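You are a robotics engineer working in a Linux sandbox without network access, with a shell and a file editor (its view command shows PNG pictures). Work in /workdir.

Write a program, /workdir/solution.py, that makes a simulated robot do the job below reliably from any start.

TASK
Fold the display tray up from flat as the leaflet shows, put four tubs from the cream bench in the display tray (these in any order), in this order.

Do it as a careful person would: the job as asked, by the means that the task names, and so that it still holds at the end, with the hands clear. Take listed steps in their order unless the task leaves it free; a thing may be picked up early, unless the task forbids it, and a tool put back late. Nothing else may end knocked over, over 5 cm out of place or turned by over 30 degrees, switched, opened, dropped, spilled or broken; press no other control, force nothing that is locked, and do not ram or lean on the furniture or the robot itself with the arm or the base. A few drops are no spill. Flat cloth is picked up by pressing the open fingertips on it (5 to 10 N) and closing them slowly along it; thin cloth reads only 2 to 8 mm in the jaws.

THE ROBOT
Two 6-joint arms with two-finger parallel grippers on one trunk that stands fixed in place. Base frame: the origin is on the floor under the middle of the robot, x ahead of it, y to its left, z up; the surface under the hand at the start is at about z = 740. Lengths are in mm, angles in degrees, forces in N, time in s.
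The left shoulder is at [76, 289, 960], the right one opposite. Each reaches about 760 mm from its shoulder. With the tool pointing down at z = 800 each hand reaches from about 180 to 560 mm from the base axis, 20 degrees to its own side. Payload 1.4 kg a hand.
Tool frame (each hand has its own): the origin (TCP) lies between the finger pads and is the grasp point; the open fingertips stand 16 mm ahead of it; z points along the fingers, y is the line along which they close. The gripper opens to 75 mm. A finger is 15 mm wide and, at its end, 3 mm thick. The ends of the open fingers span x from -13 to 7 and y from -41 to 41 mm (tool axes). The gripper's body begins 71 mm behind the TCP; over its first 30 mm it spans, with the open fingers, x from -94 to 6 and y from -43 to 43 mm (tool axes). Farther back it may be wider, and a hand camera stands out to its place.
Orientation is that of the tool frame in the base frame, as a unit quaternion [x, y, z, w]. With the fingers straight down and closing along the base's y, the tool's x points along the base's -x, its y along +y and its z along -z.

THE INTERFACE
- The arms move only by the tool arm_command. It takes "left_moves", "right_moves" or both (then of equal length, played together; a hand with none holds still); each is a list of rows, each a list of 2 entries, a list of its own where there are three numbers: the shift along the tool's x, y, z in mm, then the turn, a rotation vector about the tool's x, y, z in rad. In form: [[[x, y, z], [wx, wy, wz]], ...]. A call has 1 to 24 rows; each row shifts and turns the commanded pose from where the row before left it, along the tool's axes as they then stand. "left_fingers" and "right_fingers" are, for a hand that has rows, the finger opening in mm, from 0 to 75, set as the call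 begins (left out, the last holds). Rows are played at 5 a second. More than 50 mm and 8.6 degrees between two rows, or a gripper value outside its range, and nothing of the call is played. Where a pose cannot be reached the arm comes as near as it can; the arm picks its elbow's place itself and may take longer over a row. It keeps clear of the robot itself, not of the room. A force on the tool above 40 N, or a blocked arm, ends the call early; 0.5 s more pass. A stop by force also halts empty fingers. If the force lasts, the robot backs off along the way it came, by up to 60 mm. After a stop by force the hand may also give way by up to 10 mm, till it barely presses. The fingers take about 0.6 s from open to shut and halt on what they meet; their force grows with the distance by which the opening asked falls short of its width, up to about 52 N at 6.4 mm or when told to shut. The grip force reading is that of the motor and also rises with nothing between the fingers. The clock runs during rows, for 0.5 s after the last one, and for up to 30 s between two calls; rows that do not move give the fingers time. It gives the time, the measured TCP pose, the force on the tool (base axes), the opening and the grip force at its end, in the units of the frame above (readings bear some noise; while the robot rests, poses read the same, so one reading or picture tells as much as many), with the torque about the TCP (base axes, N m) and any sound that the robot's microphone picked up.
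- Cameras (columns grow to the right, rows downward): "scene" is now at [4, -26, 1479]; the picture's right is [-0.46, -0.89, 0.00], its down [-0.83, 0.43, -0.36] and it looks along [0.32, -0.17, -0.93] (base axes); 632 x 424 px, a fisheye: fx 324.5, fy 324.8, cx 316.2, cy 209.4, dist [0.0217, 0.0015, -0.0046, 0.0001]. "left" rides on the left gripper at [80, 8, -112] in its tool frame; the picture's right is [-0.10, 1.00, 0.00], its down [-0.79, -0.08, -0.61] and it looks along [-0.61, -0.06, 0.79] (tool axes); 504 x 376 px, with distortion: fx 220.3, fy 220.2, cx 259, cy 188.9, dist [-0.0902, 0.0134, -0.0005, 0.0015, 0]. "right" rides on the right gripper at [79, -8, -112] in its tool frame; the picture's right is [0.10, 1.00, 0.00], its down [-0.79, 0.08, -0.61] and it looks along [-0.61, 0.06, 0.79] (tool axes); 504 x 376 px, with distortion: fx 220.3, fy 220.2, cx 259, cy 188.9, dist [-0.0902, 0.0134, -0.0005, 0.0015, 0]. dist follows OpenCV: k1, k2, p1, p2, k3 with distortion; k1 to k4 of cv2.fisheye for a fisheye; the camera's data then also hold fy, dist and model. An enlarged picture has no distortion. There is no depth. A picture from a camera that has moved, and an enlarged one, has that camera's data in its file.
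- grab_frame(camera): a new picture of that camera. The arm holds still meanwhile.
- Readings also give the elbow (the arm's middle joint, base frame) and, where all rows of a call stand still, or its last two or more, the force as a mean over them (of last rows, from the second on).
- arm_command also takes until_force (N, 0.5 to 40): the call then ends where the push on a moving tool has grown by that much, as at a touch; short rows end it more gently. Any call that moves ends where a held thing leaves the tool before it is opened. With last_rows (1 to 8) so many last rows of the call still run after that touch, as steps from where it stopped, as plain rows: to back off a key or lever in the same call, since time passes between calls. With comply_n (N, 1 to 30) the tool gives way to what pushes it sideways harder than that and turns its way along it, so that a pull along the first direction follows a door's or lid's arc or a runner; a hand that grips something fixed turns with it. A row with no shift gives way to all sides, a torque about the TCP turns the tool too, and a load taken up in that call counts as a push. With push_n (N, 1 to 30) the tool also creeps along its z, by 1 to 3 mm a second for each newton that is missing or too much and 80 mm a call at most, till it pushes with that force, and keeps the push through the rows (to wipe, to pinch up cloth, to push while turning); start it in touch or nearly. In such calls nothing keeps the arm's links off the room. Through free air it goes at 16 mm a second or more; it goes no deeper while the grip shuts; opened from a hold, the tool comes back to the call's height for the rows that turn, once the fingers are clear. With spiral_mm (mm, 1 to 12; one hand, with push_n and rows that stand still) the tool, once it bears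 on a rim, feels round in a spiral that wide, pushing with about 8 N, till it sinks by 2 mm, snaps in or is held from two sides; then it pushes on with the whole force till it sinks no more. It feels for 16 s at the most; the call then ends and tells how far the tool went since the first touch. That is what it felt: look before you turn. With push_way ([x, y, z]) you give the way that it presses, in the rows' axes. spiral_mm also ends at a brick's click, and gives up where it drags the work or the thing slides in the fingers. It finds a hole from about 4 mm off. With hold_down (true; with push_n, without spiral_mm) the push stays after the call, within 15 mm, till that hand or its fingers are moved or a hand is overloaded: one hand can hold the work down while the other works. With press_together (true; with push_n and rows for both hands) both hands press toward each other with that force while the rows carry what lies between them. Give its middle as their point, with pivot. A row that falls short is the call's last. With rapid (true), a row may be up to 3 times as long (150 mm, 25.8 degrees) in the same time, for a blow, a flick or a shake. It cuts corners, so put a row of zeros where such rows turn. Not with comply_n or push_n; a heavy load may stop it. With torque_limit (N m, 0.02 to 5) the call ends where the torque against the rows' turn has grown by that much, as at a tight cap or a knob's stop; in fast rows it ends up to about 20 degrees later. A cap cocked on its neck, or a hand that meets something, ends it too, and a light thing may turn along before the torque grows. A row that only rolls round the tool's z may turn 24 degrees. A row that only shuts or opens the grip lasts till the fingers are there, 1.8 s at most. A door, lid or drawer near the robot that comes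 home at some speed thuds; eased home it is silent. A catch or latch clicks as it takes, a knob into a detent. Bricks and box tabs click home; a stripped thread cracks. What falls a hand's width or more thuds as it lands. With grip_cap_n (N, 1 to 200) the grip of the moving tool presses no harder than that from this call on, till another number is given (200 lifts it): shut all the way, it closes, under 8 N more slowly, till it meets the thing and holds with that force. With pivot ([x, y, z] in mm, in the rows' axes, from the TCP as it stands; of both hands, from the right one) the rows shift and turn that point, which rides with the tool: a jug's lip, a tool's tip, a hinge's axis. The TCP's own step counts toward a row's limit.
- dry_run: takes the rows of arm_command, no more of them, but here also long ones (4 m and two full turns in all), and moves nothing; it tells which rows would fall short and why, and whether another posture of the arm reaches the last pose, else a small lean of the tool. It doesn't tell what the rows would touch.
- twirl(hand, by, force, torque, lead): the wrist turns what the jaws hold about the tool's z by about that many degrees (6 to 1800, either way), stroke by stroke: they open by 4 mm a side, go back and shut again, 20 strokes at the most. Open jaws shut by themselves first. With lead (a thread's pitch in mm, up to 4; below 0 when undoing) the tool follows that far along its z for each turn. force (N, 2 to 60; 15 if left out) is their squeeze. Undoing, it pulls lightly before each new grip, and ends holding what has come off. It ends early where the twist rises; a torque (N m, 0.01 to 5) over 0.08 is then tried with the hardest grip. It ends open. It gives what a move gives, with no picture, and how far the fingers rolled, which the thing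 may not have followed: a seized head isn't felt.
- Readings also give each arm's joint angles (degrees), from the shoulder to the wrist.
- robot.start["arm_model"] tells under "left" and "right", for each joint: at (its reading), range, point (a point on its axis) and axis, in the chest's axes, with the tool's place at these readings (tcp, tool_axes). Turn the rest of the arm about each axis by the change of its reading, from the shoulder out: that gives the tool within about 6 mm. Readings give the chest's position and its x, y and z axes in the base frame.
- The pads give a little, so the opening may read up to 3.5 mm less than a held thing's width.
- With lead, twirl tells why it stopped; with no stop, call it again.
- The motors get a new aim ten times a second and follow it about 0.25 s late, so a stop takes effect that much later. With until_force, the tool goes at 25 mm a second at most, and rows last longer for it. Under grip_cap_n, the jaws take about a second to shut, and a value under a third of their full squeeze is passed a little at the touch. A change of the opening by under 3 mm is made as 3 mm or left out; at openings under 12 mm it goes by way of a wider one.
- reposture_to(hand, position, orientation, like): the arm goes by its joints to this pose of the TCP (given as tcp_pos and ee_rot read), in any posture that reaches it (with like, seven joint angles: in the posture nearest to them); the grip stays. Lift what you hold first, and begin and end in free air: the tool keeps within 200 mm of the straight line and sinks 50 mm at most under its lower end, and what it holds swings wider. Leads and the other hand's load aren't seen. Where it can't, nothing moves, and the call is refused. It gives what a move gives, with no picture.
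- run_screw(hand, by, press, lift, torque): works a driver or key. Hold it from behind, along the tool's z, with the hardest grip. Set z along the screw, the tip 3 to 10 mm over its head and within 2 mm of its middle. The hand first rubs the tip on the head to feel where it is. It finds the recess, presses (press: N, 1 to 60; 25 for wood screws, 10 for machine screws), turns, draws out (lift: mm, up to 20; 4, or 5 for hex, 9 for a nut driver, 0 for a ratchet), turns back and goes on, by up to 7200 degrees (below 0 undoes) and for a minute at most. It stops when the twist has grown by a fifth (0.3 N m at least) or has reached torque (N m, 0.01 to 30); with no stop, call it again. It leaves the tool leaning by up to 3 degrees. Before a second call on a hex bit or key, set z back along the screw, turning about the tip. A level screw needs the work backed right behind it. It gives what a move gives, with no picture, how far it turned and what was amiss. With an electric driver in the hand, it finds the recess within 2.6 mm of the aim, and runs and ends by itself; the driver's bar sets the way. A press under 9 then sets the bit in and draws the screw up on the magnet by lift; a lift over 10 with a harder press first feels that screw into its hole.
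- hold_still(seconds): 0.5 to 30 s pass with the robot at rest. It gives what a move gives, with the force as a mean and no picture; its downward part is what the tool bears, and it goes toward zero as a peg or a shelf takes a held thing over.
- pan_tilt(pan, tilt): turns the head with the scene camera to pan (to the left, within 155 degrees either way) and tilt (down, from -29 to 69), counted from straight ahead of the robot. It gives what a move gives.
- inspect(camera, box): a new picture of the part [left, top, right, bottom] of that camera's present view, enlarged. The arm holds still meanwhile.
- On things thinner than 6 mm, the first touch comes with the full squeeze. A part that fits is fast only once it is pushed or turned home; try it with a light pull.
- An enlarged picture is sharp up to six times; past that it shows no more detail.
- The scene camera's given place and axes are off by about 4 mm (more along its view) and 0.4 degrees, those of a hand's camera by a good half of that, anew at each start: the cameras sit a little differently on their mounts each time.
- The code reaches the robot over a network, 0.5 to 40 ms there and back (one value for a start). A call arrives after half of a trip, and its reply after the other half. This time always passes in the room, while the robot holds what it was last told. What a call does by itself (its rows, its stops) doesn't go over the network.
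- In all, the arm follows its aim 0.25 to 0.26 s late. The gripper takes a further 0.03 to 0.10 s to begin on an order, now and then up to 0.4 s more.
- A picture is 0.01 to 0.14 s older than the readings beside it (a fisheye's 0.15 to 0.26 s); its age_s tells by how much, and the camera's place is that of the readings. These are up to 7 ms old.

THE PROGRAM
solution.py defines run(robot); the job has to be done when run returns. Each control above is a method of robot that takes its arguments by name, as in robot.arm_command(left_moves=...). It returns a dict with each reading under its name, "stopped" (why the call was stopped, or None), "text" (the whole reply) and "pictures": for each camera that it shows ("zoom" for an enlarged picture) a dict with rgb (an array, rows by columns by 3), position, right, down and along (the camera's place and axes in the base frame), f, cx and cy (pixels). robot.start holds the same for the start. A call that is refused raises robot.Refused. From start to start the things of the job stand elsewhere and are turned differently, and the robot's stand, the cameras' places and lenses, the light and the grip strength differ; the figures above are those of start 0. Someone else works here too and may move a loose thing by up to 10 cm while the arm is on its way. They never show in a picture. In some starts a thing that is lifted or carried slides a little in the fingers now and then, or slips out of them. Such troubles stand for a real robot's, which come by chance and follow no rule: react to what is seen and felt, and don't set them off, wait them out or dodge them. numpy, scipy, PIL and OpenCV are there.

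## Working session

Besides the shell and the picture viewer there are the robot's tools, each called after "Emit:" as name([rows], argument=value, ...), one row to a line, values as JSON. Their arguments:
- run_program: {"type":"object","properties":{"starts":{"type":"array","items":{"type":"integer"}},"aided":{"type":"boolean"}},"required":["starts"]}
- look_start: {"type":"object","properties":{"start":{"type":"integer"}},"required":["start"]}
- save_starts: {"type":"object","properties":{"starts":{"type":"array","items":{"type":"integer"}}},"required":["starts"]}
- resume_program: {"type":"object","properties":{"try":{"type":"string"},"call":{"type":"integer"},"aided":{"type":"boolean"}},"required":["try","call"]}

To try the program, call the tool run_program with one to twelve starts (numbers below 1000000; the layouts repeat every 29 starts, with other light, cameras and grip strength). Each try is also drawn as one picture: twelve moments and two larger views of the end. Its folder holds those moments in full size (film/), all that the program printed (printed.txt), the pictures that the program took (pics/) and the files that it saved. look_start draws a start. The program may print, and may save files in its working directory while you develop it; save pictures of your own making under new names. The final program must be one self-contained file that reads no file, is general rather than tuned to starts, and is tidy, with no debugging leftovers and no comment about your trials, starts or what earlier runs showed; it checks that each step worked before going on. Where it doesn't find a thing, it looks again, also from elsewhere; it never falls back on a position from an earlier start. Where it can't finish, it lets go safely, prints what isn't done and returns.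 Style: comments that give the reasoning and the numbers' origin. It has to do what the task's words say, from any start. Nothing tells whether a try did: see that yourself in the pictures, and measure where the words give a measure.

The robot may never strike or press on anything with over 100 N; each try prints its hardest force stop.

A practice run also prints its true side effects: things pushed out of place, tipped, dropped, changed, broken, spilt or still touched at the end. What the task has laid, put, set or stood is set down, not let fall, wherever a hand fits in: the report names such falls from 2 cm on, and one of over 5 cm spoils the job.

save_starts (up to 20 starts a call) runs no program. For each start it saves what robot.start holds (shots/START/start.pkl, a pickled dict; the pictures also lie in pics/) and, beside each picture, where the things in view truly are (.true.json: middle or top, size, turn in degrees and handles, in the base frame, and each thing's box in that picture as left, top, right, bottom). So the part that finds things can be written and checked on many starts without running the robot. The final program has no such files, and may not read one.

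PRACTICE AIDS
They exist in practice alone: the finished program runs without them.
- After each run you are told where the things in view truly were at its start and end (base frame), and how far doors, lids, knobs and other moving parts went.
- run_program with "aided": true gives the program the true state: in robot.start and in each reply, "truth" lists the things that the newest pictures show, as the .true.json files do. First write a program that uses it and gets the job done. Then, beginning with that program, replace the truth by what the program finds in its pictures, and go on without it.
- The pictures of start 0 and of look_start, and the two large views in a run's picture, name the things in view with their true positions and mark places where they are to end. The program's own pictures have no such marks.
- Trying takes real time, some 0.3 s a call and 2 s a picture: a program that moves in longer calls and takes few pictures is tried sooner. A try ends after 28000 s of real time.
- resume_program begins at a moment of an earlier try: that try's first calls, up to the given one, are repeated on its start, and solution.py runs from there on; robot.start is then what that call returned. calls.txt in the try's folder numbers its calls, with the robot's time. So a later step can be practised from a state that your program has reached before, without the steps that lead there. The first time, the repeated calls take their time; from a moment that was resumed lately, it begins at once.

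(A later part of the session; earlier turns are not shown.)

```bash
cd /workdir && sed -n 1,400p fin/c_job.py
```

```text
# ---------------------------------------------------------------- looking

class Lookout:
    """Finds the tray and the tubs, and keeps the belief in step with the pictures."""

    # Head pan and tilt, and where the left hand waits (the right one mirrors it). The first
    # view shows the whole bench past the arms; the others uncover what those hid.
    VIEWS = [((0, 60), (230, 430, 980)), ((25, 55), (90, 540, 1010)), ((-25, 55), (330, 150, 1000))]
    SLOT = 36.0  # a tub this far off both axes has 23 mm to the next and 18 mm to the walls

    def __init__(self, robot, hands, belief):
        self.robot, self.hands, self.belief = robot, hands, belief
        self.gaze = self.scene = self.bench = None
        self.tubs, self.filled, self.free = [], [], []

    def picture(self, camera):
        return self.robot.grab_frame(camera=camera)["pictures"][camera]

    def enlarged(self, camera, pic, point, half):
        """The square, half mm each way, round a point in that camera's present picture."""
        height, width = pic["rgb"].shape[:2]
        size = np.clip(half * pic["f"] / norm(point - pic["position"]), 20, height / 2 - 1)
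        middle = np.clip(project(pic, point), size, [width - size, height - size])
        box = [int(v) for v in (*(middle - size), *(middle + size))]
        return self.robot.inspect(camera=camera, box=box)["pictures"]["zoom"]

    def close_up(self, point, half):
        return self.enlarged("scene", self.scene, point, half)

    def from_hand(self, hand):
        """Pictures lag the readings, so the hand first stands still for a row."""
        self.hands.play({hand: [self.hands.meant[hand]]})
        return self.picture(hand)

    def tray_from(self, hand):
        return self.belief.see_tray(self.from_hand(hand), hand, self.hands.reading(hand))

    def confirm_tray(self, hand):
        """Refines the tray's pose from close by, and notices if it has been moved."""
        self.belief.set_pose(self.belief.centre, self.belief.yaw, 3)
        if not self.tray_from(hand) and not self.belief.see_tray(self.tray_close_up()):
            raise Interrupted("the tray is not where it was")

    def tray_close_up(self):
        return self.close_up(on_bench(self.belief.centre), 235)

    def tubs_from(self, hand, around):
        pic = self.from_hand(hand)
        return find_tubs(self.belief.corrected(pic, hand, self.hands.reading(hand)), around, 130)

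    def angle_of(self, name, hand, lowest, highest):
        """The angle of a wall or an ear, by the head's camera or else the hand's; None if unseen."""
        angles = np.arange(lowest, highest, 1.0)
        middle = panel_bodies(self.belief.tray)[list(PANELS).index(name)].mean(0)
        seen = self.belief.measure_hinge(self.belief.corrected(self.close_up(middle, 110)), name, angles)
        if not seen:
            pic = self.belief.corrected(self.from_hand(hand), hand, self.hands.reading(hand))
            seen = self.belief.measure_hinge(pic, name, angles)
        return self.belief.hinge(*name) if seen else None

    def park(self, place=VIEWS[0][1]):
        self.hands.swing({hand: Aim(np.multiply(place, [1.0, SIDE[hand], 1]), DOWN) for hand in HANDS})

    def survey(self, ends_begun, complete):
        """Looks for the tray and all four tubs, from one view after another till they are seen."""
        self.tubs, self.filled, tray_seen = [], [], False
        for gaze, place in self.VIEWS:
            self.park(place)
            if gaze != self.gaze:
                self.gaze = gaze
                self.robot.pan_tilt(pan=gaze[0], tilt=gaze[1])
                self.robot.hold_still(seconds=0.5)
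            self.scene = self.picture("scene")
            if not tray_seen:
                tray_seen = self.locate_tray(ends_begun, complete)
                if tray_seen and complete:
                    self.look_into_tray()
            if tray_seen:
                self.locate_tubs(complete)
                if len(self.tubs) + len(self.filled) >= 4:
                    return
        if not tray_seen:
            raise Unfinished("the tray is nowhere to be seen")

    def locate_tray(self, ends_begun, complete):
        belief = self.belief
        view = TopView(belief.corrected(self.scene))
        for search in (False, True) if self.bench else (True,):
            if search and not belief.search_tray(view):
                return False
            belief.set_pose(belief.centre, belief.yaw, 12 if search else 6)
            for end in ends_begun:
                belief.classify_end(view, end)
            if belief.see_tray(self.tray_close_up(), least=0.3 if complete else 0.5):
                self.bench = self.bench or BenchMap(view, view.cover(panel_bodies(belief.tray)))
                return True
        return False

    def locate_tubs(self, complete):
        pic = self.belief.corrected(self.scene)
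        turn = rot_z(self.belief.yaw)[:2, :2]
        for tub in find_tubs(pic, (450, 0), 600):
            inside = np.abs((tub - self.belief.centre) @ turn).max() < WALL_CREASE
            new = all(norm(tub - other) > TUB_RADIUS for other in self.tubs)
            if new and not (inside and complete) and self.bench.to_edge(tub[None])[0] > -20:
                self.tubs.append(tub)

    def look_into_tray(self):
        pic = self.belief.corrected(self.close_up(on_bench(self.belief.centre, 60), 130))
        slots = self.belief.centre + grid((0, 0), self.SLOT, 2 * self.SLOT) @ rot_z(self.belief.yaw)[:2, :2].T
        lids = lid_shows(pic, slots)
        self.filled, self.free = list(slots[lids]), list(slots[~lids])

    def calibrate(self):
        """Each hand looks at the flat blank from four poses that spread its joints widely."""
        hands, belief = self.hands, self.belief
        looks = [((-70, 60, 160), 0, 0, 0), ((-30, 90, 125), -70, -20, 0),
                 ((-100, 60, 115), -50, 0, -25), ((0, 30, 125), 45, -20, -10)]
        for hand in HANDS:
            sign, good, tips_seen = SIDE[hand], 0, False
            for shift, yaw, sideways, forward in looks:
                p = on_bench(belief.centre) + np.multiply(shift, [1, sign, 1])
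                R = rot_x(sideways * sign) @ rot_y(forward) @ rot_z(yaw * sign) @ DOWN
                easy = np.array([360, 200 * sign, p[2]])  # the middle of the hand's reach
                aims = (Aim(p + (easy - p) * u, R) for u in np.linspace(0, 1, 21))
                aim = next((aim for aim in aims if hands.reaches(hand, [aim], 4)), None)
                if aim is None:
                    continue
                hands.swing({hand: aim}, fingers={hand: 75})
                pic, reading = self.from_hand(hand), hands.reading(hand)
                if not tips_seen:
                    tips = self.enlarged(hand, pic, reading[0] + reading[1] @ [6, 0, TIP], 54)
                    tips_seen = belief.see_fingertips(tips, hand, reading, hands.opening(hand))
                good += belief.see_tray(pic, hand, reading)
            if good < 3:
                raise Interrupted(f"the {hand} hand did not see the blank where it was")
            hands.swing({hand: Aim(np.array([340, 260 * sign, BENCH + 200]), DOWN)})


# ---------------------------------------------------------------- moving the tubs

class Porter:
    """Carries a tub from one place to another, upright and just clear of what is in between."""

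    GRIP = 66.0    # the fingertips are then 30 mm down the tub and still above the tray's walls
    HOVER = 135.0  # the open fingertips clear the lids by 39 mm

    def __init__(self, hands, lookout, belief):
        self.hands, self.lookout, self.belief = hands, lookout, belief

    def grasp_at(self, hand, place, lean, others):
        """The cost and orientation of the best grasp here that has this lean, or None."""
        out = place - self.hands.arms[hand].turret
        options = []
        for turn in range(-60, 61, 10):
            R = rot_z(heading(out) + turn) @ rot_y(-lean) @ DOWN
            # Corners of the open fingers at the height of the lids.
            corners = [place + (R @ [x, y, 0])[:2] for x in (6, -25) for y in (-42, 42)]
            gap = min([norm(corners - other).min() - TUB_RADIUS for other in others] + [25])
            options.append((0.1 * abs(turn) + 3 * (25 - gap), R))
        for cost, R in sorted(options, key=lambda option: option[0]):
            # 10 mm either way allow for what the close look may still correct.
            aims = [Aim(on_bench(place + unit(out) * shift, height), R) for shift, height
                    in ((10, self.HOVER), (10, self.GRIP), (-10, self.GRIP))]
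            if self.hands.reaches(hand, aims):
                return cost, R
        return None

    def route(self, tub, goal, R, R1, others, offset):
        """Aims along the straight way, with the tub's foot 15 mm over what lies beneath it."""
        shares = np.linspace(0, 1, int(norm(goal - tub) / 25) + 2)
        places = tub + np.outer(shares, goal - tub)
        heights = np.full(len(places), 15.0)
        tray = np.vstack(panel_bodies(self.belief.tray))
        walls = tray[tray[:, 2] > BENCH + 8, :2]
        if len(walls):
            heights[norm(places[:, None] - walls).min(1) < 45] = WALL + CARD + 15
            heights[norm(places - self.belief.centre) < WALL_CREASE] = WALL + CARD + 15
        for other in others:
            # Over the tray only the tub passes the lids; on the bench the fingers do as well.
            heights[norm(places - other) < np.where(heights > WALL, 62, 84)] = TUB_HEIGHT + CARD + 15
        heights = maximum_filter1d(heights, 3)
        turns = [rot_z(heading((R1 @ R.T)[:, 0]) * u) for u in shares]
        return [Aim(on_bench(place, height) + turn @ offset, turn @ R)
                for place, height, turn in zip(places, heights, turns)]

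    def plan(self, hand, tub, goal, others):
        """The most upright grasp that reaches all the way. Past 40 degrees the camera meets tubs."""
        plans = []
        for lean in range(0, 41, 5):
            start = self.grasp_at(hand, tub, lean, others)
            end = start and self.grasp_at(hand, goal, lean, others)
            if end and self.hands.reaches(hand, self.route(tub, goal, start[1], end[1], others,
                                                           UP * self.GRIP)[::2]):
                plans.append((lean + start[0] + end[0], start[1], end[1]))
                if start[0] + end[0] < 10:
                    break
        return min(plans, key=lambda plan: plan[0])[1:] if plans else None

    def carry(self, wishes, floor):
        """Of the tubs and their goals, in the order wished, serves the first that a hand can."""
        for tub, goal in wishes:
            others = [other for other in self.lookout.tubs + self.lookout.filled if other is not tub]
            for hand in sorted(HANDS, key=lambda hand: norm(tub - self.hands.arms[hand].turret)):
                if self.plan(hand, tub, goal, others):
                    return self.transfer(hand, tub, goal, others, floor)
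        raise Interrupted("no hand can carry a tub there")

    def transfer(self, hand, tub, goal, others, floor):
        tub, R, R1 = self.approach(hand, tub, goal, others)
        offset = self.pick(hand, tub, R)
        route = self.route(tub, goal, R, R1, others, offset)
        try:
            self.hands.move({hand: route}, step=30)
            self.put_down(hand, on_bench(goal, floor) + R1 @ R.T @ offset, R1)
        except Interrupted:
            if self.holds_tub(hand):
                self.take_back(hand, on_bench(tub) + offset, R)
            raise

    def approach(self, hand, tub, goal, others):
        """Hovers over the tub and looks, and follows it if it has been moved meanwhile."""
        for _ in range(4):
            plan = self.plan(hand, tub, goal, others)
            if plan is None:
                break
            self.hands.swing({hand: Aim(on_bench(tub, self.HOVER), plan[0])}, fingers={hand: 75})
            seen = [place for place in self.lookout.tubs_from(hand, tub)
                    if all(norm(place - other) > TUB_RADIUS for other in others)]
            if not seen:
                break
            expected, tub = tub, min(seen, key=lambda place: norm(place - tub))
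            if norm(tub - expected) < 10:
                return (tub, *plan)
        raise Interrupted("the tub is not where it was")

    def holds_tub(self, hand):
        return abs(self.hands.opening(hand) - (2 * TUB_RADIUS - 2)) < 6  # the pads give by 2 mm

    def pick(self, hand, tub, R):
        """Returns where the TCP is from the middle of the tub's foot."""
        hands = self.hands
        hands.move({hand: [Aim(on_bench(tub, height), R) for height in (110, self.GRIP)]}, step=15)
        hands.grip(hand, 0, force=20, rows=3)
        if not self.holds_tub(hand):
            raise Interrupted("the fingers missed the tub")
        offset = hands.pose(hand)[0] - on_bench(tub)
        return offset - R[:, 1] * (offset @ R[:, 1])  # the fingers have centred it between them

    def put_down(self, hand, p, R):
        """Lets go only with the tub pressed lightly on what it is to stand on."""
        hands = self.hands
        hands.move({hand: Aim(p + UP * 12, R)}, step=15)
        hands.move({hand: Aim(p, R, -4 * UP, (0, 0, 0))}, step=6)
        if not self.holds_tub(hand):
            raise Interrupted("the tub has slipped out")
        hands.grip(hand, 60, rows=2)
        hands.move({hand: Aim(on_bench(p[:2], self.HOVER), R)}, step=20)

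    def take_back(self, hand, p, R):
        """Returns a tub, over everything else, to the place that it came from."""
        here, turned = self.hands.pose(hand)
        high = self.GRIP + TUB_HEIGHT + 15
        self.hands.move({hand: Aim(on_bench(here[:2], high), turned)}, step=20)
        self.hands.swing({hand: Aim(on_bench(p[:2], high), R)})
        self.put_down(hand, p, R)


# ---------------------------------------------------------------- working the card

class Folder:
    """Slides, turns and folds the tray. Places are (U, V, Z) in the frame of a Side."""

    def __init__(self, hands, lookout, belief):
        self.hands, self.lookout, self.belief = hands, lookout, belief
        self.folded = set()
        self.clicks = Counter()
        self.ends_begun = set()

    def clicked(self, end):
        """Both tabs of this end were heard to go home."""
        return self.clicks[end] >= 2

    def drag(self, site, turn):
        """Slides the flat blank with both hands pressing on it; it pivots under a single one."""
        hands, centre, press = self.hands, self.belief.centre, 12
        if abs(turn) > 2:
            # The fingertips roll and bend by 19 mm before the blank follows, and then it does
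            # by four fifths. It also drifts toward the robot as it turns.
            lever = np.interp(abs(wrap(self.belief.yaw + turn / 2, 180)), (15, 50), (110, 170))
            turn = np.clip(1.25 * turn + np.degrees(19 / lever) * np.sign(turn), -48, 48)
        shift = site + [0.25 * abs(turn), 0] - centre

        def spot(hand, arm, share):
            return on_bench(centre + shift * share) + rot_z(turn * share) @ arm * SIDE[hand]

        def aim(hand, arm, share, height, force=None):
            # A hand that leans forward reaches farther: a degree for each 5 mm past 420.
            far = max(norm(spot(hand, arm, u)[:2] - hands.arms[hand].turret) for u in (0, 1))
            R = rot_x(-5 * SIDE[hand]) @ rot_y(-max(0, far - 420) / 5) @ DOWN
            return Aim(spot(hand, arm, share) + UP * height - R[:, 2] * TIP, R, force)

        def usable(arm):
            spots = np.array([spot(hand, arm, u)[:2] for hand in HANDS for u in (0, 1)])
            return self.lookout.bench.to_edge(spots).min() > 20 and all(
                hands.reaches(hand, [aim(hand, arm, u, height) for u in (0, 1) for height in (0, 90)])
                for hand in HANDS)

        # Spots 20 mm inside the outline; the pair that lies most nearly left and right is best.
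        rim = [(168, 0), (168, 30), (166, 60), (140, 102), (110, 106), (65, 110), (30, 110), (0, 110)]
        arms = [rot_z(self.belief.yaw) @ [x * sx, y * sy, 0] for x, y in rim
                for sx in (-1, 1) for sy in (-1, 1)]
        arms.sort(key=lambda arm: abs(wrap(heading(arm) + turn / 2 - 90, 360)))
        arm = next(filter(usable, arms[:10]), None)
        if arm is None:
            raise Interrupted("the hands cannot both press on the blank")
        hands.swing({hand: aim(hand, arm, 0, 90) for hand in HANDS}, fingers=dict.fromkeys(HANDS, 0))
        hands.move({hand: aim(hand, arm, 0, 12) for hand in HANDS})
        hands.move({hand: aim(hand, arm, 0, 4, -press * UP) for hand in HANDS}, step=6)

        def tip(hand):
            p, R = hands.pose(hand)
            return p + R[:, 2] * TIP

        def force(hand, share):
            # The card slides on the bench with a friction coefficient of about 0.55.
            return press * (0.55 * unit(spot(hand, arm, share + 0.01) - spot(hand, arm, share)) - UP)

        level = {hand: tip(hand)[2] - BENCH for hand in HANDS}
        shares = np.linspace(0, 1, int(max(abs(turn) / 4, norm(shift) / 10, 3)) + 1)
        hands.move({hand: [aim(hand, arm, u, level[hand], force(hand, u)) for u in shares]
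                    for hand in HANDS}, step=38)
        self.belief.set_pose(site, self.belief.yaw + 0.7 * turn, 12)
        # Easing off where the hands have got to, not where they were sent, leaves the blank put.
        hands.move({hand: [Aim(hands.pose(hand)[0] + UP * rise, aim(hand, arm, 1, 0).R) for rise in (0, 10)]
                    for hand in HANDS}, step=12)
        hands.move({hand: aim(hand, arm, 1, 90) for hand in HANDS})

    def swivel(self, site, turn):
        """Takes an upright long wall between the fingers and slides the tray to a new pose."""
        hands, belief = self.hands, self.belief

        def path(p, R, turn, count):
            centre = on_bench(belief.centre)
            return [Aim(centre + (on_bench(site) - centre) * u + rot_z(turn * u) @ (p - centre),
                        rot_z(turn * u) @ R) for u in np.linspace(0, 1, count)]

        def grasp(side, lean, back, along):
            return side.aim((WALL_CREASE + 5, along, 25), lean, back)

        def drawn_back(aim, distance):
            return Aim(aim.p - aim.R[:, 2] * distance, aim.R)

        def feasible(choice):
            hand, side, turn, *tilt = choice
            aims = path(*grasp(side, *tilt)[:2], turn, 7)
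            return hands.reaches(hand, aims + [drawn_back(aims[0], 90), drawn_back(aims[-1], 55)], 4)

        # A quarter turn may go either way. Tilting the hand along the wall adds to its reach.
        turns = [turn, turn - 180 * np.sign(turn)] if abs(turn) > 60 else [turn]
        tilts = [(10, 20, -40), (8, 25, -45), (5, 30, -48), (2, 35, -50), (0, 42, -50)]
        choices = [(hand, Side(belief, (0, sy, 0), SIDE[hand] * flip), way, *tilt)
                   for flip in (1, -1) for tilt in tilts for hand in HANDS for way in turns
                   for sy in (-1, 1) if ("wall", sy) in self.folded]
        choice = next(filter(feasible, choices), None)
        if choice is None:
            raise Interrupted("no hand can turn the tray from there")
        hand, side, turn, *tilt = choice
        hands.swing({hand: drawn_back(grasp(side, *tilt), 90)}, fingers={hand: 44})
        self.lookout.confirm_tray(hand)
        hands.move({hand: [drawn_back(grasp(side, *tilt), 30), grasp(side, *tilt)]}, step=15)
        hands.grip(hand, 0, force=20)
        if not 1 < hands.opening(hand) < 6:
            raise Interrupted("the fingers missed the wall")
        p, R = hands.pose(hand)
        aims = path(p + UP * 1.5, R, turn, int(max(abs(turn) / 4.5, norm(site - belief.centre) / 10)) + 3)
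        try:
            hands.move({hand: aims})
        finally:
            p1, R1 = hands.pose(hand)
            belief.set_pose((p1 + R1 @ R.T @ (on_bench(belief.centre) - p))[:2],
                            belief.yaw + heading((R1 @ R.T)[:, 0]), 6)
        hands.grip(hand, 44)
        hands.move({hand: drawn_back(Aim(aims[-1].p, R1), 55)}, step=15)

    # The other hand pins the base with its shut fingertips, leaning 25 degrees away so that
    # the wrists stay apart.

    @staticmethod
    def pinning(side, press=21, outward=0):
        return side.aim((-10, 0, CARD + 1), -25, force=(outward, 0, -press))

    def pin(self, hand, side):
        hands, holder = self.hands, OTHER[hand]
        hands.swing({holder: side.aim((-10, 0, 95), -25)}, fingers={holder: 0})
        self.lookout.confirm_tray(holder)
        hands.move({holder: side.aim((-10, 0, 12), -25)})
        hands.move({holder: [self.pinning(side, 2), self.pinning(side)]}, step=6)
```

```bash
cd /workdir && sed -n 400,800p fin/c_job.py
```

```text
        hands.move({holder: [self.pinning(side, 2), self.pinning(side)]}, step=6)
        if side.place_of(hands.pose(holder))[2] > 12:
            raise Interrupted("the holding hand did not get down to the base")
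        hands.swing({hand: side.aim((150, 0, 110), 5)}, fingers={hand: 60})
        self.lookout.confirm_tray(hand)

    def unpin(self, hand, side):
        self.hands.move({OTHER[hand]: side.aim((-10, 0, 8), -25)}, step=8)
        self.hands.move({OTHER[hand]: side.aim((-20, 0, 100), -25)})

    def lift_edge(self, hand, side, name, crease, length, press, pull):
        """Nothing gets under flat card: a fingertip presses on its edge and lifts it by friction.

        The panel springs back to a third or so of that, which leaves a gap for the next stroke."""
        hands, edge = self.hands, crease + length

        def finger(place, force=None):
            return side.aim(place, 5, force=force, offset=30)

        for attempt in range(4):
            if length * np.sin(np.radians(self.belief.hinge(*name))) > 9:
                return
            if attempt == 3:
                raise Interrupted("the edge of the card does not come up")
            hands.move({hand: [finger((edge + 5, 0, 70)), finger((edge + 5, 0, 12))]}, fingers={hand: 60})
            hands.move({hand: finger((edge + 3, 0, 1), (0, 0, -5))}, step=5)
            level = side.place_of(hands.pose(hand), 30)[2]
            hands.move({hand: finger((edge - 1.5, 0, level), (-max(press, 10), 0, -7)),
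                        OTHER[hand]: self.pinning(side, outward=press / 2)}, step=5)
            # The finger bends unseen by 0.6 mm per N, so the arc is laid from where it reads.
            touch = np.clip(side.place_of(hands.pose(hand), 30)[0], edge - 11, edge + 2)
            pivot = np.array([touch - length, 0, level])
            # Briskly, since the tip creeps across the 3 mm edge as long as it is loaded.
            hands.move({hand: [finger(pivot + length * toward(a),
                                      min(a / 12, 1) * pull * toward(a + 90) - press * toward(a))
                               for a in np.linspace(0, 56, 9)]}, step=16)
            hands.move({hand: finger(pivot + (length + 18) * toward(46)),
                        OTHER[hand]: self.pinning(side)}, step=12)
            hands.move({hand: side.aim((edge, 0, length + 30), 15)})
            self.belief.set_hinge(name, 15, spread=12)
            if not self.lookout.tray_from(hand):
                self.belief.see_tray(self.lookout.tray_close_up())

    def fold_side(self, hand):
        side = Side.facing(self.belief, hand)
        wall = ("wall", side.outward[1])
        ears = {way: ("ear", side.outward[1], way * side.along[0]) for way in (1, -1)}
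        self.pin(hand, side)
        for _ in range(3):
            if wall not in self.folded:
                self.lift_edge(hand, side, wall, WALL_CREASE, WALL, press=13, pull=6)
                self.over_fold(hand, side)
                for ear in ears.values():
                    self.belief.set_hinge(ear, -37, spread=8)
                self.check(wall, hand, expected=84, least=76)
        if wall not in self.folded:
            raise Interrupted("the long wall does not stay up")
        for way, ear in 3 * list(ears.items()):
            if ear not in self.folded:
                self.fold_ear(hand, side, way)
                self.stand_wall(hand, side)
                self.check(ear, hand, expected=85, least=72)
        self.unpin(hand, side)

    def check(self, name, hand, expected, least):
        self.belief.set_hinge(name, expected)
        angle = self.lookout.angle_of(name, hand, 30, 112)
        if angle is not None and angle > least:
            self.folded.add(name)

    def over_fold(self, hand, side):
        """A crease rests at 0.6 times (its peak less 15 degrees): 161 leave the wall upright."""
        hands, pivot, peak = self.hands, np.array([WALL_CREASE, 0, CARD / 2]), 161

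        def at(angle, force):
            # The slanting fingers first scoop up the edge; from 80 degrees their tips push the face.
            scoop = WALL * toward(angle) - 15 * toward(60) + 6 * toward(-30)
            push = 37 * toward(angle) + 4 * toward(angle - 90)
            share = np.clip((angle - 55) / 25, 0, 1)
            return side.aim(pivot + scoop + (push - scoop) * share, 30, force=force * toward(angle + 90))

        hands.shut(hand)
        hands.move({hand: [side.aim((145, 0, 75), 30), side.aim((138, 0, 10), 30)]})
        # The crease takes 5.5 N here. From 144 degrees the ears meet the end flaps and have to
        # bend back, which takes up to 22 N.
        hands.move({hand: [at(25, 0), *(at(a, 5.5) for a in range(30, 141, 10)), at(148, 12), at(157, 22)]},
                   step=8)
        angle = 157
        for _ in range(4):
            u, _, z = side.place_of(hands.pose(hand)) - pivot
            missing = peak - np.degrees(np.arctan2(z, u)) % 360
            if missing < 1.2:
                break
            angle += min(0.7 * missing, 4)
            hands.move({hand: at(angle, 22 + 1.1 * (angle - 157))}, step=4)
        hands.move({hand: [*(at(a, 0) for a in range(150, 79, -10)), side.aim((125, 0, 90), 30)]}, step=12)

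    def fold_ear(self, hand, side, way):
        """Sweeps the far (1) or near (-1) ear from bent back to 150 degrees; it rests near 85."""
        def at(angle, height=15, force=0):
            def by_angle(*values):
                return np.interp(angle, (0, 90, 150), values)

            c, _, s = toward(angle)
            radius, crease = by_angle(52, 54, 47), by_angle(90, 85, 78)
            # The fingers meet the ear's top edge, 33 mm above their tips, and so ahead of them.
            # Leaning back gives reach for the far ear, and for the near one it stands the
            # fingers' slanting side upright, which would else ride up over the ear.
            if way > 0:
                back, lead = far_lean, 3 + 33 * np.tan(np.radians(far_lean))
            else:
                back, lead = np.interp(angle, (20, 70), (0, 20)), np.interp(angle, (20, 70), (28, 13))
            lead *= np.interp(angle, (-80, -10), (0, 1))
            return side.aim((crease - radius * s, way * (EAR_CREASE + radius * c + lead), height),
                            by_angle(20, 12, 8), back - side.stretch, force * np.array([-c, -way * s, 0]))

        # Past 44 degrees of lean the hand's camera would meet the bench.
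        for far_lean in range(20, 45, 3):
            if self.hands.reaches(hand, [at(angle, force=1.5) for angle in range(-20, 81, 20)], 4):
                break
        self.hands.move({hand: [at(-80, 90), at(-80)]}, fingers={hand: 0})
        self.hands.move({hand: [at(angle, force=1.5) for angle in range(-70, 151, 10)]}, step=12)
        self.hands.move({hand: [at(130), at(120, 50), at(120, 95)]}, step=15)

    def stand_wall(self, hand, side):
        """Folding an ear drags its wall outward; a push to just past upright undoes that."""
        self.hands.move({hand: [side.aim((125, 0, 95), 25), side.aim((115, 0, 30), 25)]})
        self.hands.move({hand: side.aim((86, 0, 30), 25, force=(-4, 0, 0))}, step=8)
        self.hands.move({hand: [side.aim((112, 0, 32), 25), side.aim((135, 0, 100), 25)]}, step=20)
        self.belief.set_hinge(("wall", side.outward[1]), 84, spread=2)

    def fold_end(self, hand):
        side = Side.facing(self.belief, hand)
        end = side.outward[0]
        self.ends_begun.add(end)
        self.pin(hand, side)
        heard = self.hands.clicks
        try:
            if self.belief.hinge("outer", end) > 80:
                self.hands.move({hand: [side.aim((84.5, 0, height), 0) for height in (100, 17)]},
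                                step=15, fingers={hand: 36})
            else:
                if self.belief.hinge("top", end) < 25:
                    self.lift_edge(hand, side, ("outer", end), END_CREASE, FLAP, press=6, pull=2.5)
                    self.raise_end(hand, side)
                    self.bend_end(hand, side)
                else:
                    self.raise_bent_end(hand, side)
                self.roll_over(hand, side)
            self.tuck(hand, side)
            self.press_home(hand, side)
        finally:
            self.clicks[end] += self.hands.clicks - heard
        self.unpin(hand, side)

    def raise_end(self, hand, side):
        """Scoops up the whole end flap, as a long wall, till it stands against the ears."""
        pivot = np.array([END_CREASE, 0, CARD / 2])

        def at(angle, force):
            scoop = FLAP * toward(angle) - 12 * toward(65) + 6 * toward(-25)
            push = 78 * toward(angle) + 4 * toward(angle - 90)
            share = np.clip((angle - 55) / 25, 0, 1)
            return side.aim(pivot + scoop + (push - scoop) * share, np.interp(angle, (50, 90), (25, 50)),
                            force=force * toward(angle + 90))

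        self.hands.shut(hand)
        self.hands.move({hand: [side.aim((212, 0, 100), 25), side.aim((208, 0, 20), 25)]})
        self.hands.move({hand: [side.aim((202, 0, 6.5), 25), at(10, 0)]}, step=8)
        self.hands.move({hand: [at(angle, 2.5) for angle in np.linspace(15, 90, 12)]}, step=12)

    # An end is rolled with the fingers 40 mm apart and leaning outward by 50 degrees. The upper
    # one then lies on the inner wall, and the lower one keeps the outer wall from swinging out.

    def bend_end(self, hand, side):
        """The fingers part while the upper one keeps its spot on the flap and bends it inward."""
        fold = np.array([86, 0, WALL + CARD])
        arc = [side.aim(fold + 28 * toward(a) + 4 * toward(a - 90), 50, force=8 * toward(a + 90), offset=-20)
               for a in range(95, 146, 10)]
        self.hands.move({hand: arc}, step=38, fingers={hand: 40})
        # That has pushed the ears in by 20 degrees, and the flap would trap them there. So it is
        # drawn outward on its way down, which lets them spring back under the top strip.
        for angle, lean in ((74, 25), (78, 5)):
            self.insist({hand: self.propping(side, angle, lean, 40, push=-2)})

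    @staticmethod
    def propping(side, angle, lean, opening, push=5):
        """The lower finger against the outer wall, when that stands at this angle."""
        place = [END_CREASE, 0, CARD / 2] + 38 * toward(angle) + 2 * toward(angle - 90)
        return side.aim(place, lean, force=push * toward(angle + 90), offset=opening / 2)

    def raise_bent_end(self, hand, side):
        """An end that has sprung back half rolled would only crumple under a push from above.

        So the wide open fingers straddle it, and the lower one stands the outer wall up."""
        outer = self.belief.hinge("outer", side.outward[0])
        beside = [END_CREASE, 0, CARD / 2] + WALL * toward(outer) + 10 * toward(-50)
        self.hands.move({hand: [side.aim(beside + up * toward(40), 50, offset=37.5) for up in (70, -8)]},
                        step=20, fingers={hand: 75})
        self.hands.move({hand: [self.propping(side, a, 50, 75) for a in np.linspace(outer, 89, 6)]}, step=6)
        for opening in (63, 51, 40):
            self.insist({hand: self.propping(side, 88, 50, opening)}, fingers={hand: opening})

    def roll_over(self, hand, side):
        """The hand rights itself about the lower fingertip, then sweeps the inner wall down.

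        The fingers grip the card so well that a pinch at a wide angle would lock and pull
        the top strip open. So they close only as fast as the inner wall comes round."""
        self.insist({hand: self.propping(side, 86, 0, 40, push=3.5)})
        # The holder eases off, lest the two hands work against each other through the tray.
        for opening, place, force in ((34, (61, 0, 25), (3, 0, -3)), (26, (68, 0, 17), (4, 0, -3))):
            self.insist({hand: side.aim(place, 0, force=force, offset=-opening / 2),
                         OTHER[hand]: self.pinning(side, 12)}, step=6, fingers={hand: opening})
            if side.place_of(self.hands.pose(hand))[2] > place[2] + 10:
                raise Interrupted("the inner wall has jammed on the ears")

    def insist(self, aims, **options):
        """Card that brushes both fingers counts as held, and its leaving them ends the call."""
        for _ in range(3):
            with suppress(Slipped):
                return self.hands.move(aims, **options)
        raise Interrupted("the end wall keeps slipping from the fingers")

    def tuck(self, hand, side):
        """Pinches the two walls together, then strokes down till the tabs click into their slots."""
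        hands, heard = self.hands, self.hands.clicks
        for squeeze in (19, 24, 19, 28):
            # Outer wall, ear and inner wall make 9.5 mm, and the grip grows by 8 N for each mm
            # that the opening falls short of that. 40 N drag the tabs over the base to their slots.
            self.insist({hand: [side.aim((84.5, 0, 17), 0)] * 5}, fingers={hand: 4.3})
            if not 6 < hands.opening(hand) < 12:
                raise Interrupted("the end wall did not close over the ears")
            # The gripper locks itself, so it has to let go before it can hold more lightly.
            u, _, z = side.place_of(hands.pose(hand))
            with suppress(Slipped):
                hands.grip(hand, 13, rows=3)
            hands.grip(hand, 0, force=squeeze, rows=3)
            # Under a push of about the grip, the outer finger slides down its wall, and the
            # inner one takes its wall along.
            for down in (squeeze - 6, squeeze):
                if hands.opening(hand) < 9.9 and hands.clicks < heard + 2:
                    hands.move({hand: [side.aim((u, 0, z - 3), 0, force=(0, 0, -down))] * 2}, step=5)
            hands.move({hand: side.aim(side.place_of(hands.pose(hand)), 0)}, step=5)
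            with suppress(Slipped):
                hands.grip(hand, 26)
            if hands.clicks >= heard + 2:
                break
            self.insist({hand: side.aim((84.5, 0, 17), 0)}, step=8)
        self.insist({hand: side.aim((84, 0, 100), 0)}, step=15)

    def press_home(self, hand, side):
        """10 N on the fold seat the tabs; with much more the fingertips slide off it."""
        hands = self.hands
        hands.shut(hand)
        hands.move({hand: [side.aim((83, 0, height), 0) for height in (90, 60)]}, step=15)
        hands.move({hand: [side.aim((83, 0, WALL + 4), 0, force=(0, 0, -f)) for f in (2, 6, 10, 10)]}, step=4)
        hands.move({hand: [side.aim((83, 0, 62), 0), side.aim((100, 0, 110), 5)]}, step=15)


# ---------------------------------------------------------------- the job

class Job:
    """Chooses each next step from what was last seen."""

    # Tries allowed for each kind of step: two or three times as many as it needs.
    TRIES = {"calibrate": 3, "stand_aside": 12, "drag": 10, "fold_side": 6, "swivel": 5,
             "fold_end": 8, "stand_in_tray": 12}

    def __init__(self, robot):
        chest = np.array(robot.start["chest position"], float)
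        arms = {hand: Arm(robot.start["arm_model"][hand], chest) for hand in HANDS}
        self.belief = belief = Belief(arms)
        self.hands = hands = Hands(robot, arms, belief)
        self.lookout = lookout = Lookout(robot, hands, belief)
        self.porter, self.folder = Porter(hands, lookout, belief), Folder(hands, lookout, belief)
        self.site, self.tries = None, Counter()

    def work(self):
        while True:
            self.lookout.survey(self.folder.ends_begun, self.folder.clicked(-1) and self.folder.clicked(1))
            step, *details = self.next_step()
            if step is None:
                return
            self.tries[step.__name__] += 1
            if self.tries[step.__name__] > self.TRIES[step.__name__]:
                raise Unfinished(f"{step.__name__} did not succeed")
            try:
                step(*details)
            except Interrupted as reason:
                print(f"{step.__name__} was interrupted: {reason}")
                self.back_off()

    def end_locked(self, end):
        return self.folder.clicked(end) and self.belief.hinge("outer", end) > 80

    def tray_complete(self):
        return self.end_locked(-1) and self.end_locked(1)

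    def side_folded(self, sy):
        return {("wall", sy), ("ear", sy, -1), ("ear", sy, 1)} <= self.folder.folded

    def next_step(self):
        belief, lookout, folder = self.belief, self.lookout, self.folder
        if self.site is None:
            return (self.calibrate,)
        if self.tray_complete():
            if len(lookout.filled) == 4:
                return (None,)
            return (self.stand_in_tray,)
        for tub in lookout.tubs:
            if self.room_at(tub[None])[0] < 0:
                return self.stand_aside, tub
        # The long walls face left and right at a yaw of 0, and the ends at 90 degrees.
        sides_done = self.side_folded(-1) and self.side_folded(1)
        turn = wrap((90 if sides_done else 0) - belief.yaw, 180)
        slack = 1.7 if folder.folded else 1  # once begun, the tray is not shifted for a trifle
        if norm(belief.centre - self.site) > 18 * slack or abs(turn) > 7 * slack:
            return folder.swivel if folder.folded else folder.drag, self.site, turn
        for hand in HANDS:
            sx, sy, _ = Side.facing(belief, hand).outward
            if not sides_done and not self.side_folded(sy):
                return folder.fold_side, hand
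            if sides_done and not self.end_locked(sx):
                return folder.fold_end, hand

    def calibrate(self):
        for hand in HANDS:
            self.hands.settle(hand)
        self.lookout.calibrate()
        self.site = self.choose_site()

    def choose_site(self):
        """Within the patch where both hands reach all their poses, the place with most room."""
        bench = self.lookout.bench
        places = grid((430, 0), 40, 5)
        # The base (88 mm) and the fingers at the flaps' ends (205 mm) need the bench under them.
        room = np.min([bench.to_edge(places) - 88, bench.to_leaflet(places) - 205,
                       *(bench.to_edge(places + [0, y]) - 10 for y in (-205, 205))], axis=0)
        return places[np.argmax(np.minimum(room, 35) - 0.3 * norm(places - (430, 0)))]

    def room_at(self, places):
        """How far tubs would be from what the turning blank and the folding hands sweep.

        The blank reaches 205 mm from its middle and a hand at its ends 270; to these come a
        tub's radius and some 40 mm for the scatter of the slides."""
        beside = (np.abs(places - self.site) - [150, 335]).max(1)
        return np.minimum(distance_to_segment(places, self.belief.centre, self.site) - 275, beside)

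    def stand_aside(self, tub):
        bench, places = self.lookout.bench, grid((400, 0), 520, 10)
        good = (self.room_at(places) > 15) & (bench.to_edge(places) > 45) & (bench.to_leaflet(places) > 70)
        for other in self.lookout.tubs:
            good &= (norm(places - other) > 100) | (other is tub)
        places = places[good]
        # Near by, and where a hand reaches it upright: 280 to 430 mm from its turret.
        reach = np.min([norm(places - arm.turret) for arm in self.hands.arms.values()], axis=0)
        cost = norm(places - tub) + 2 * np.maximum(np.abs(reach - 355) - 75, 0)
        self.porter.carry([(tub, place) for place in places[np.argsort(cost)[:60:6]]], floor=0)

    def stand_in_tray(self):
        """The nearest tub goes first, and the far slots are filled before the near ones."""
        lookout = self.lookout
        if not lookout.tubs:
            raise Interrupted("no other tub is seen standing on the bench")
        tubs = sorted(lookout.tubs, key=lambda place: norm(place - self.belief.centre))
        self.porter.carry([(tub, slot) for tub in tubs for slot in
                           sorted(lookout.free, key=lambda slot: norm(slot - tub) - 1.5 * slot[0])], CARD)

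    def back_off(self):
        """Lets go of whatever the fingers pinch and draws both hands up out of the work."""
        hands = self.hands
        for hand in sorted(HANDS, key=lambda hand: -hands.opening(hand)):
            for _ in range(3):
                try:
                    if 1 < hands.opening(hand) < 58:
                        hands.grip(hand, 60, rows=2)
                    p, R = hands.pose(hand)
                    if p[2] < BENCH + 130:
                        p = p - 20 * R[:, 2]
                        hands.move({hand: [Aim(p, R), Aim(on_bench(p[:2], 135), R)]}, step=15)
                    break
                except Interrupted:
                    continue
            hands.settle(hand)

    def report(self):
        """What is still to do."""
        left = [f"long wall {i} and its ears" for i, sy in ((1, -1), (2, 1)) if not self.side_folded(sy)]
        left += [f"end wall {i}" for i, end in ((1, -1), (2, 1)) if not self.end_locked(end)]
        return ", ".join(left + [f"{4 - len(self.lookout.filled)} of the tubs"])


def run(robot):
    job = Job(robot)
    try:
        job.work()
        print("Done: the tray is folded and locked, and the four tubs stand in it.")
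    except (Unfinished, Interrupted, robot.Refused) as reason:
        job.back_off()
        print(f"Stopped, because {reason}. Not done: {job.report()}.")
```

```bash
cd /workdir && ls runs/057_start11 | head -50; grep -n "STEP" runs/057_start11/log.txt | tail -20; cat mk.py; cat sm.py
```

```text
105.state
148.state
190.state
201.state
242.state
283.state
316.state
330.state
344.state
366.state
38.state
390.state
406.state
422.state
438.state
454.state
470.state
486.state
5.state
502.state
51.state
518.state
64.state
77.state
87.state
96.state
calls.txt
film
film.png
log.txt
pics
printed.txt
solution.py
83:STEP 96 t 130 real 191 drag [425.   0.] 5.000892159938189 site [425.   0.]
98:STEP 105 t 144 real 211 fold_side right site [425.   0.]
138:STEP 148 t 220 real 346 fold_side left site [425.   0.]
178:STEP 190 t 295 real 473 swivel [425.   0.] -88.43907548267123 site [425.   0.]
188:STEP 201 t 317 real 504 fold_end right site [425.   0.]
230:STEP 242 t 379 real 595 fold_end left site [425.   0.]
272:STEP 283 t 439 real 690 fold_end left site [425.   0.]
304:STEP 316 t 487 real 766 stand_in_tray site [425.   0.]
316:STEP 330 t 508 real 794 stand_in_tray site [425.   0.]
328:STEP 344 t 531 real 824 stand_in_tray site [425.   0.]
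342:STEP 366 t 562 real 861 stand_in_tray site [425.   0.]
356:STEP 390 t 594 real 899 stand_in_tray site [425.   0.]
364:STEP 406 t 611 real 920 stand_in_tray site [425.   0.]
372:STEP 422 t 629 real 939 stand_in_tray site [425.   0.]
380:STEP 438 t 646 real 960 stand_in_tray site [425.   0.]
388:STEP 454 t 663 real 981 stand_in_tray site [425.   0.]
396:STEP 470 t 681 real 1003 stand_in_tray site [425.   0.]
404:STEP 486 t 698 real 1024 stand_in_tray site [425.   0.]
412:STEP 502 t 715 real 1045 stand_in_tray site [425.   0.]
420:STEP 518 t 732 real 1065 stand_in_tray site [425.   0.]
# python3 mk.py [final] [trace=a,b] [stop=step] [from=RUN:CALL] [exp=NAME]
import sys,base64
o=dict(a.split('=') if '=' in a else (a,1) for a in sys.argv[1:])
s=''.join(open(f'fin/{f}.py').read() for f in('a_base','b_motion','c_job'))
if 'final' not in o:
    blob=None
    if 'from' in o:blob=[base64.b64encode(open('runs/%s/%s.state'%tuple(x.split(':')),'rb').read()) for x in o['from'].split(',')]
    s+='\nTRACE=%r\nSTOP=%r\nBLOB=%r\nSTEPS=%d\n'%(o.get('trace','').split(','),o.get('stop'),blob,int(o.get('steps',99)))+open('dev/hooks.py').read()
    if 'exp' in o:s+=open(f'dev/{o["exp"]}.py').read()
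compile(s,'s','exec');open('solution.py','w').write(s)
# compact summary of the logs of run NNN
import sys,glob,re
for d in sorted(glob.glob(f'runs/{sys.argv[1]}*')):
    L=open(d+'/log.txt').read().split('\n');o=[];last=''
    for l in L:
        if l.startswith('STEP'):
            w=l.split();n=w[6];o.append(f'{w[1]}:'+{'stand_aside':'aside','stand_in_tray':'IN','fold_side':'side','fold_end':'end'}.get(n,n)+(w[7][0] if n.startswith('fold') else ''))
        elif l.startswith('!!'):o.append('['+l[3:75]+']')
        elif l.startswith('PRINT'):o.append('<'+l[6:130].replace(' was interrupted','')+'>')
        elif ' False q' in l:o.append('x'+l.split()[1][0])
        elif l.startswith('   angle'):
            m=re.search(r'\) (\S+) \|',l);o.append(m.group(1))
        elif 'no tips' in l:o.append('notips')
        elif l.startswith('END'):o.append(l)
        if 'heard' in l:o.append('h(%s:%s)'%(l.split()[2],l.split('heard: ')[1].replace('click','c').replace(', ','')))
        if 'press_home' in l:pass
        if l.startswith('   see'):last=l.split('| T')[1]
    print(d[5:],' '.join(o),'|',last)
```

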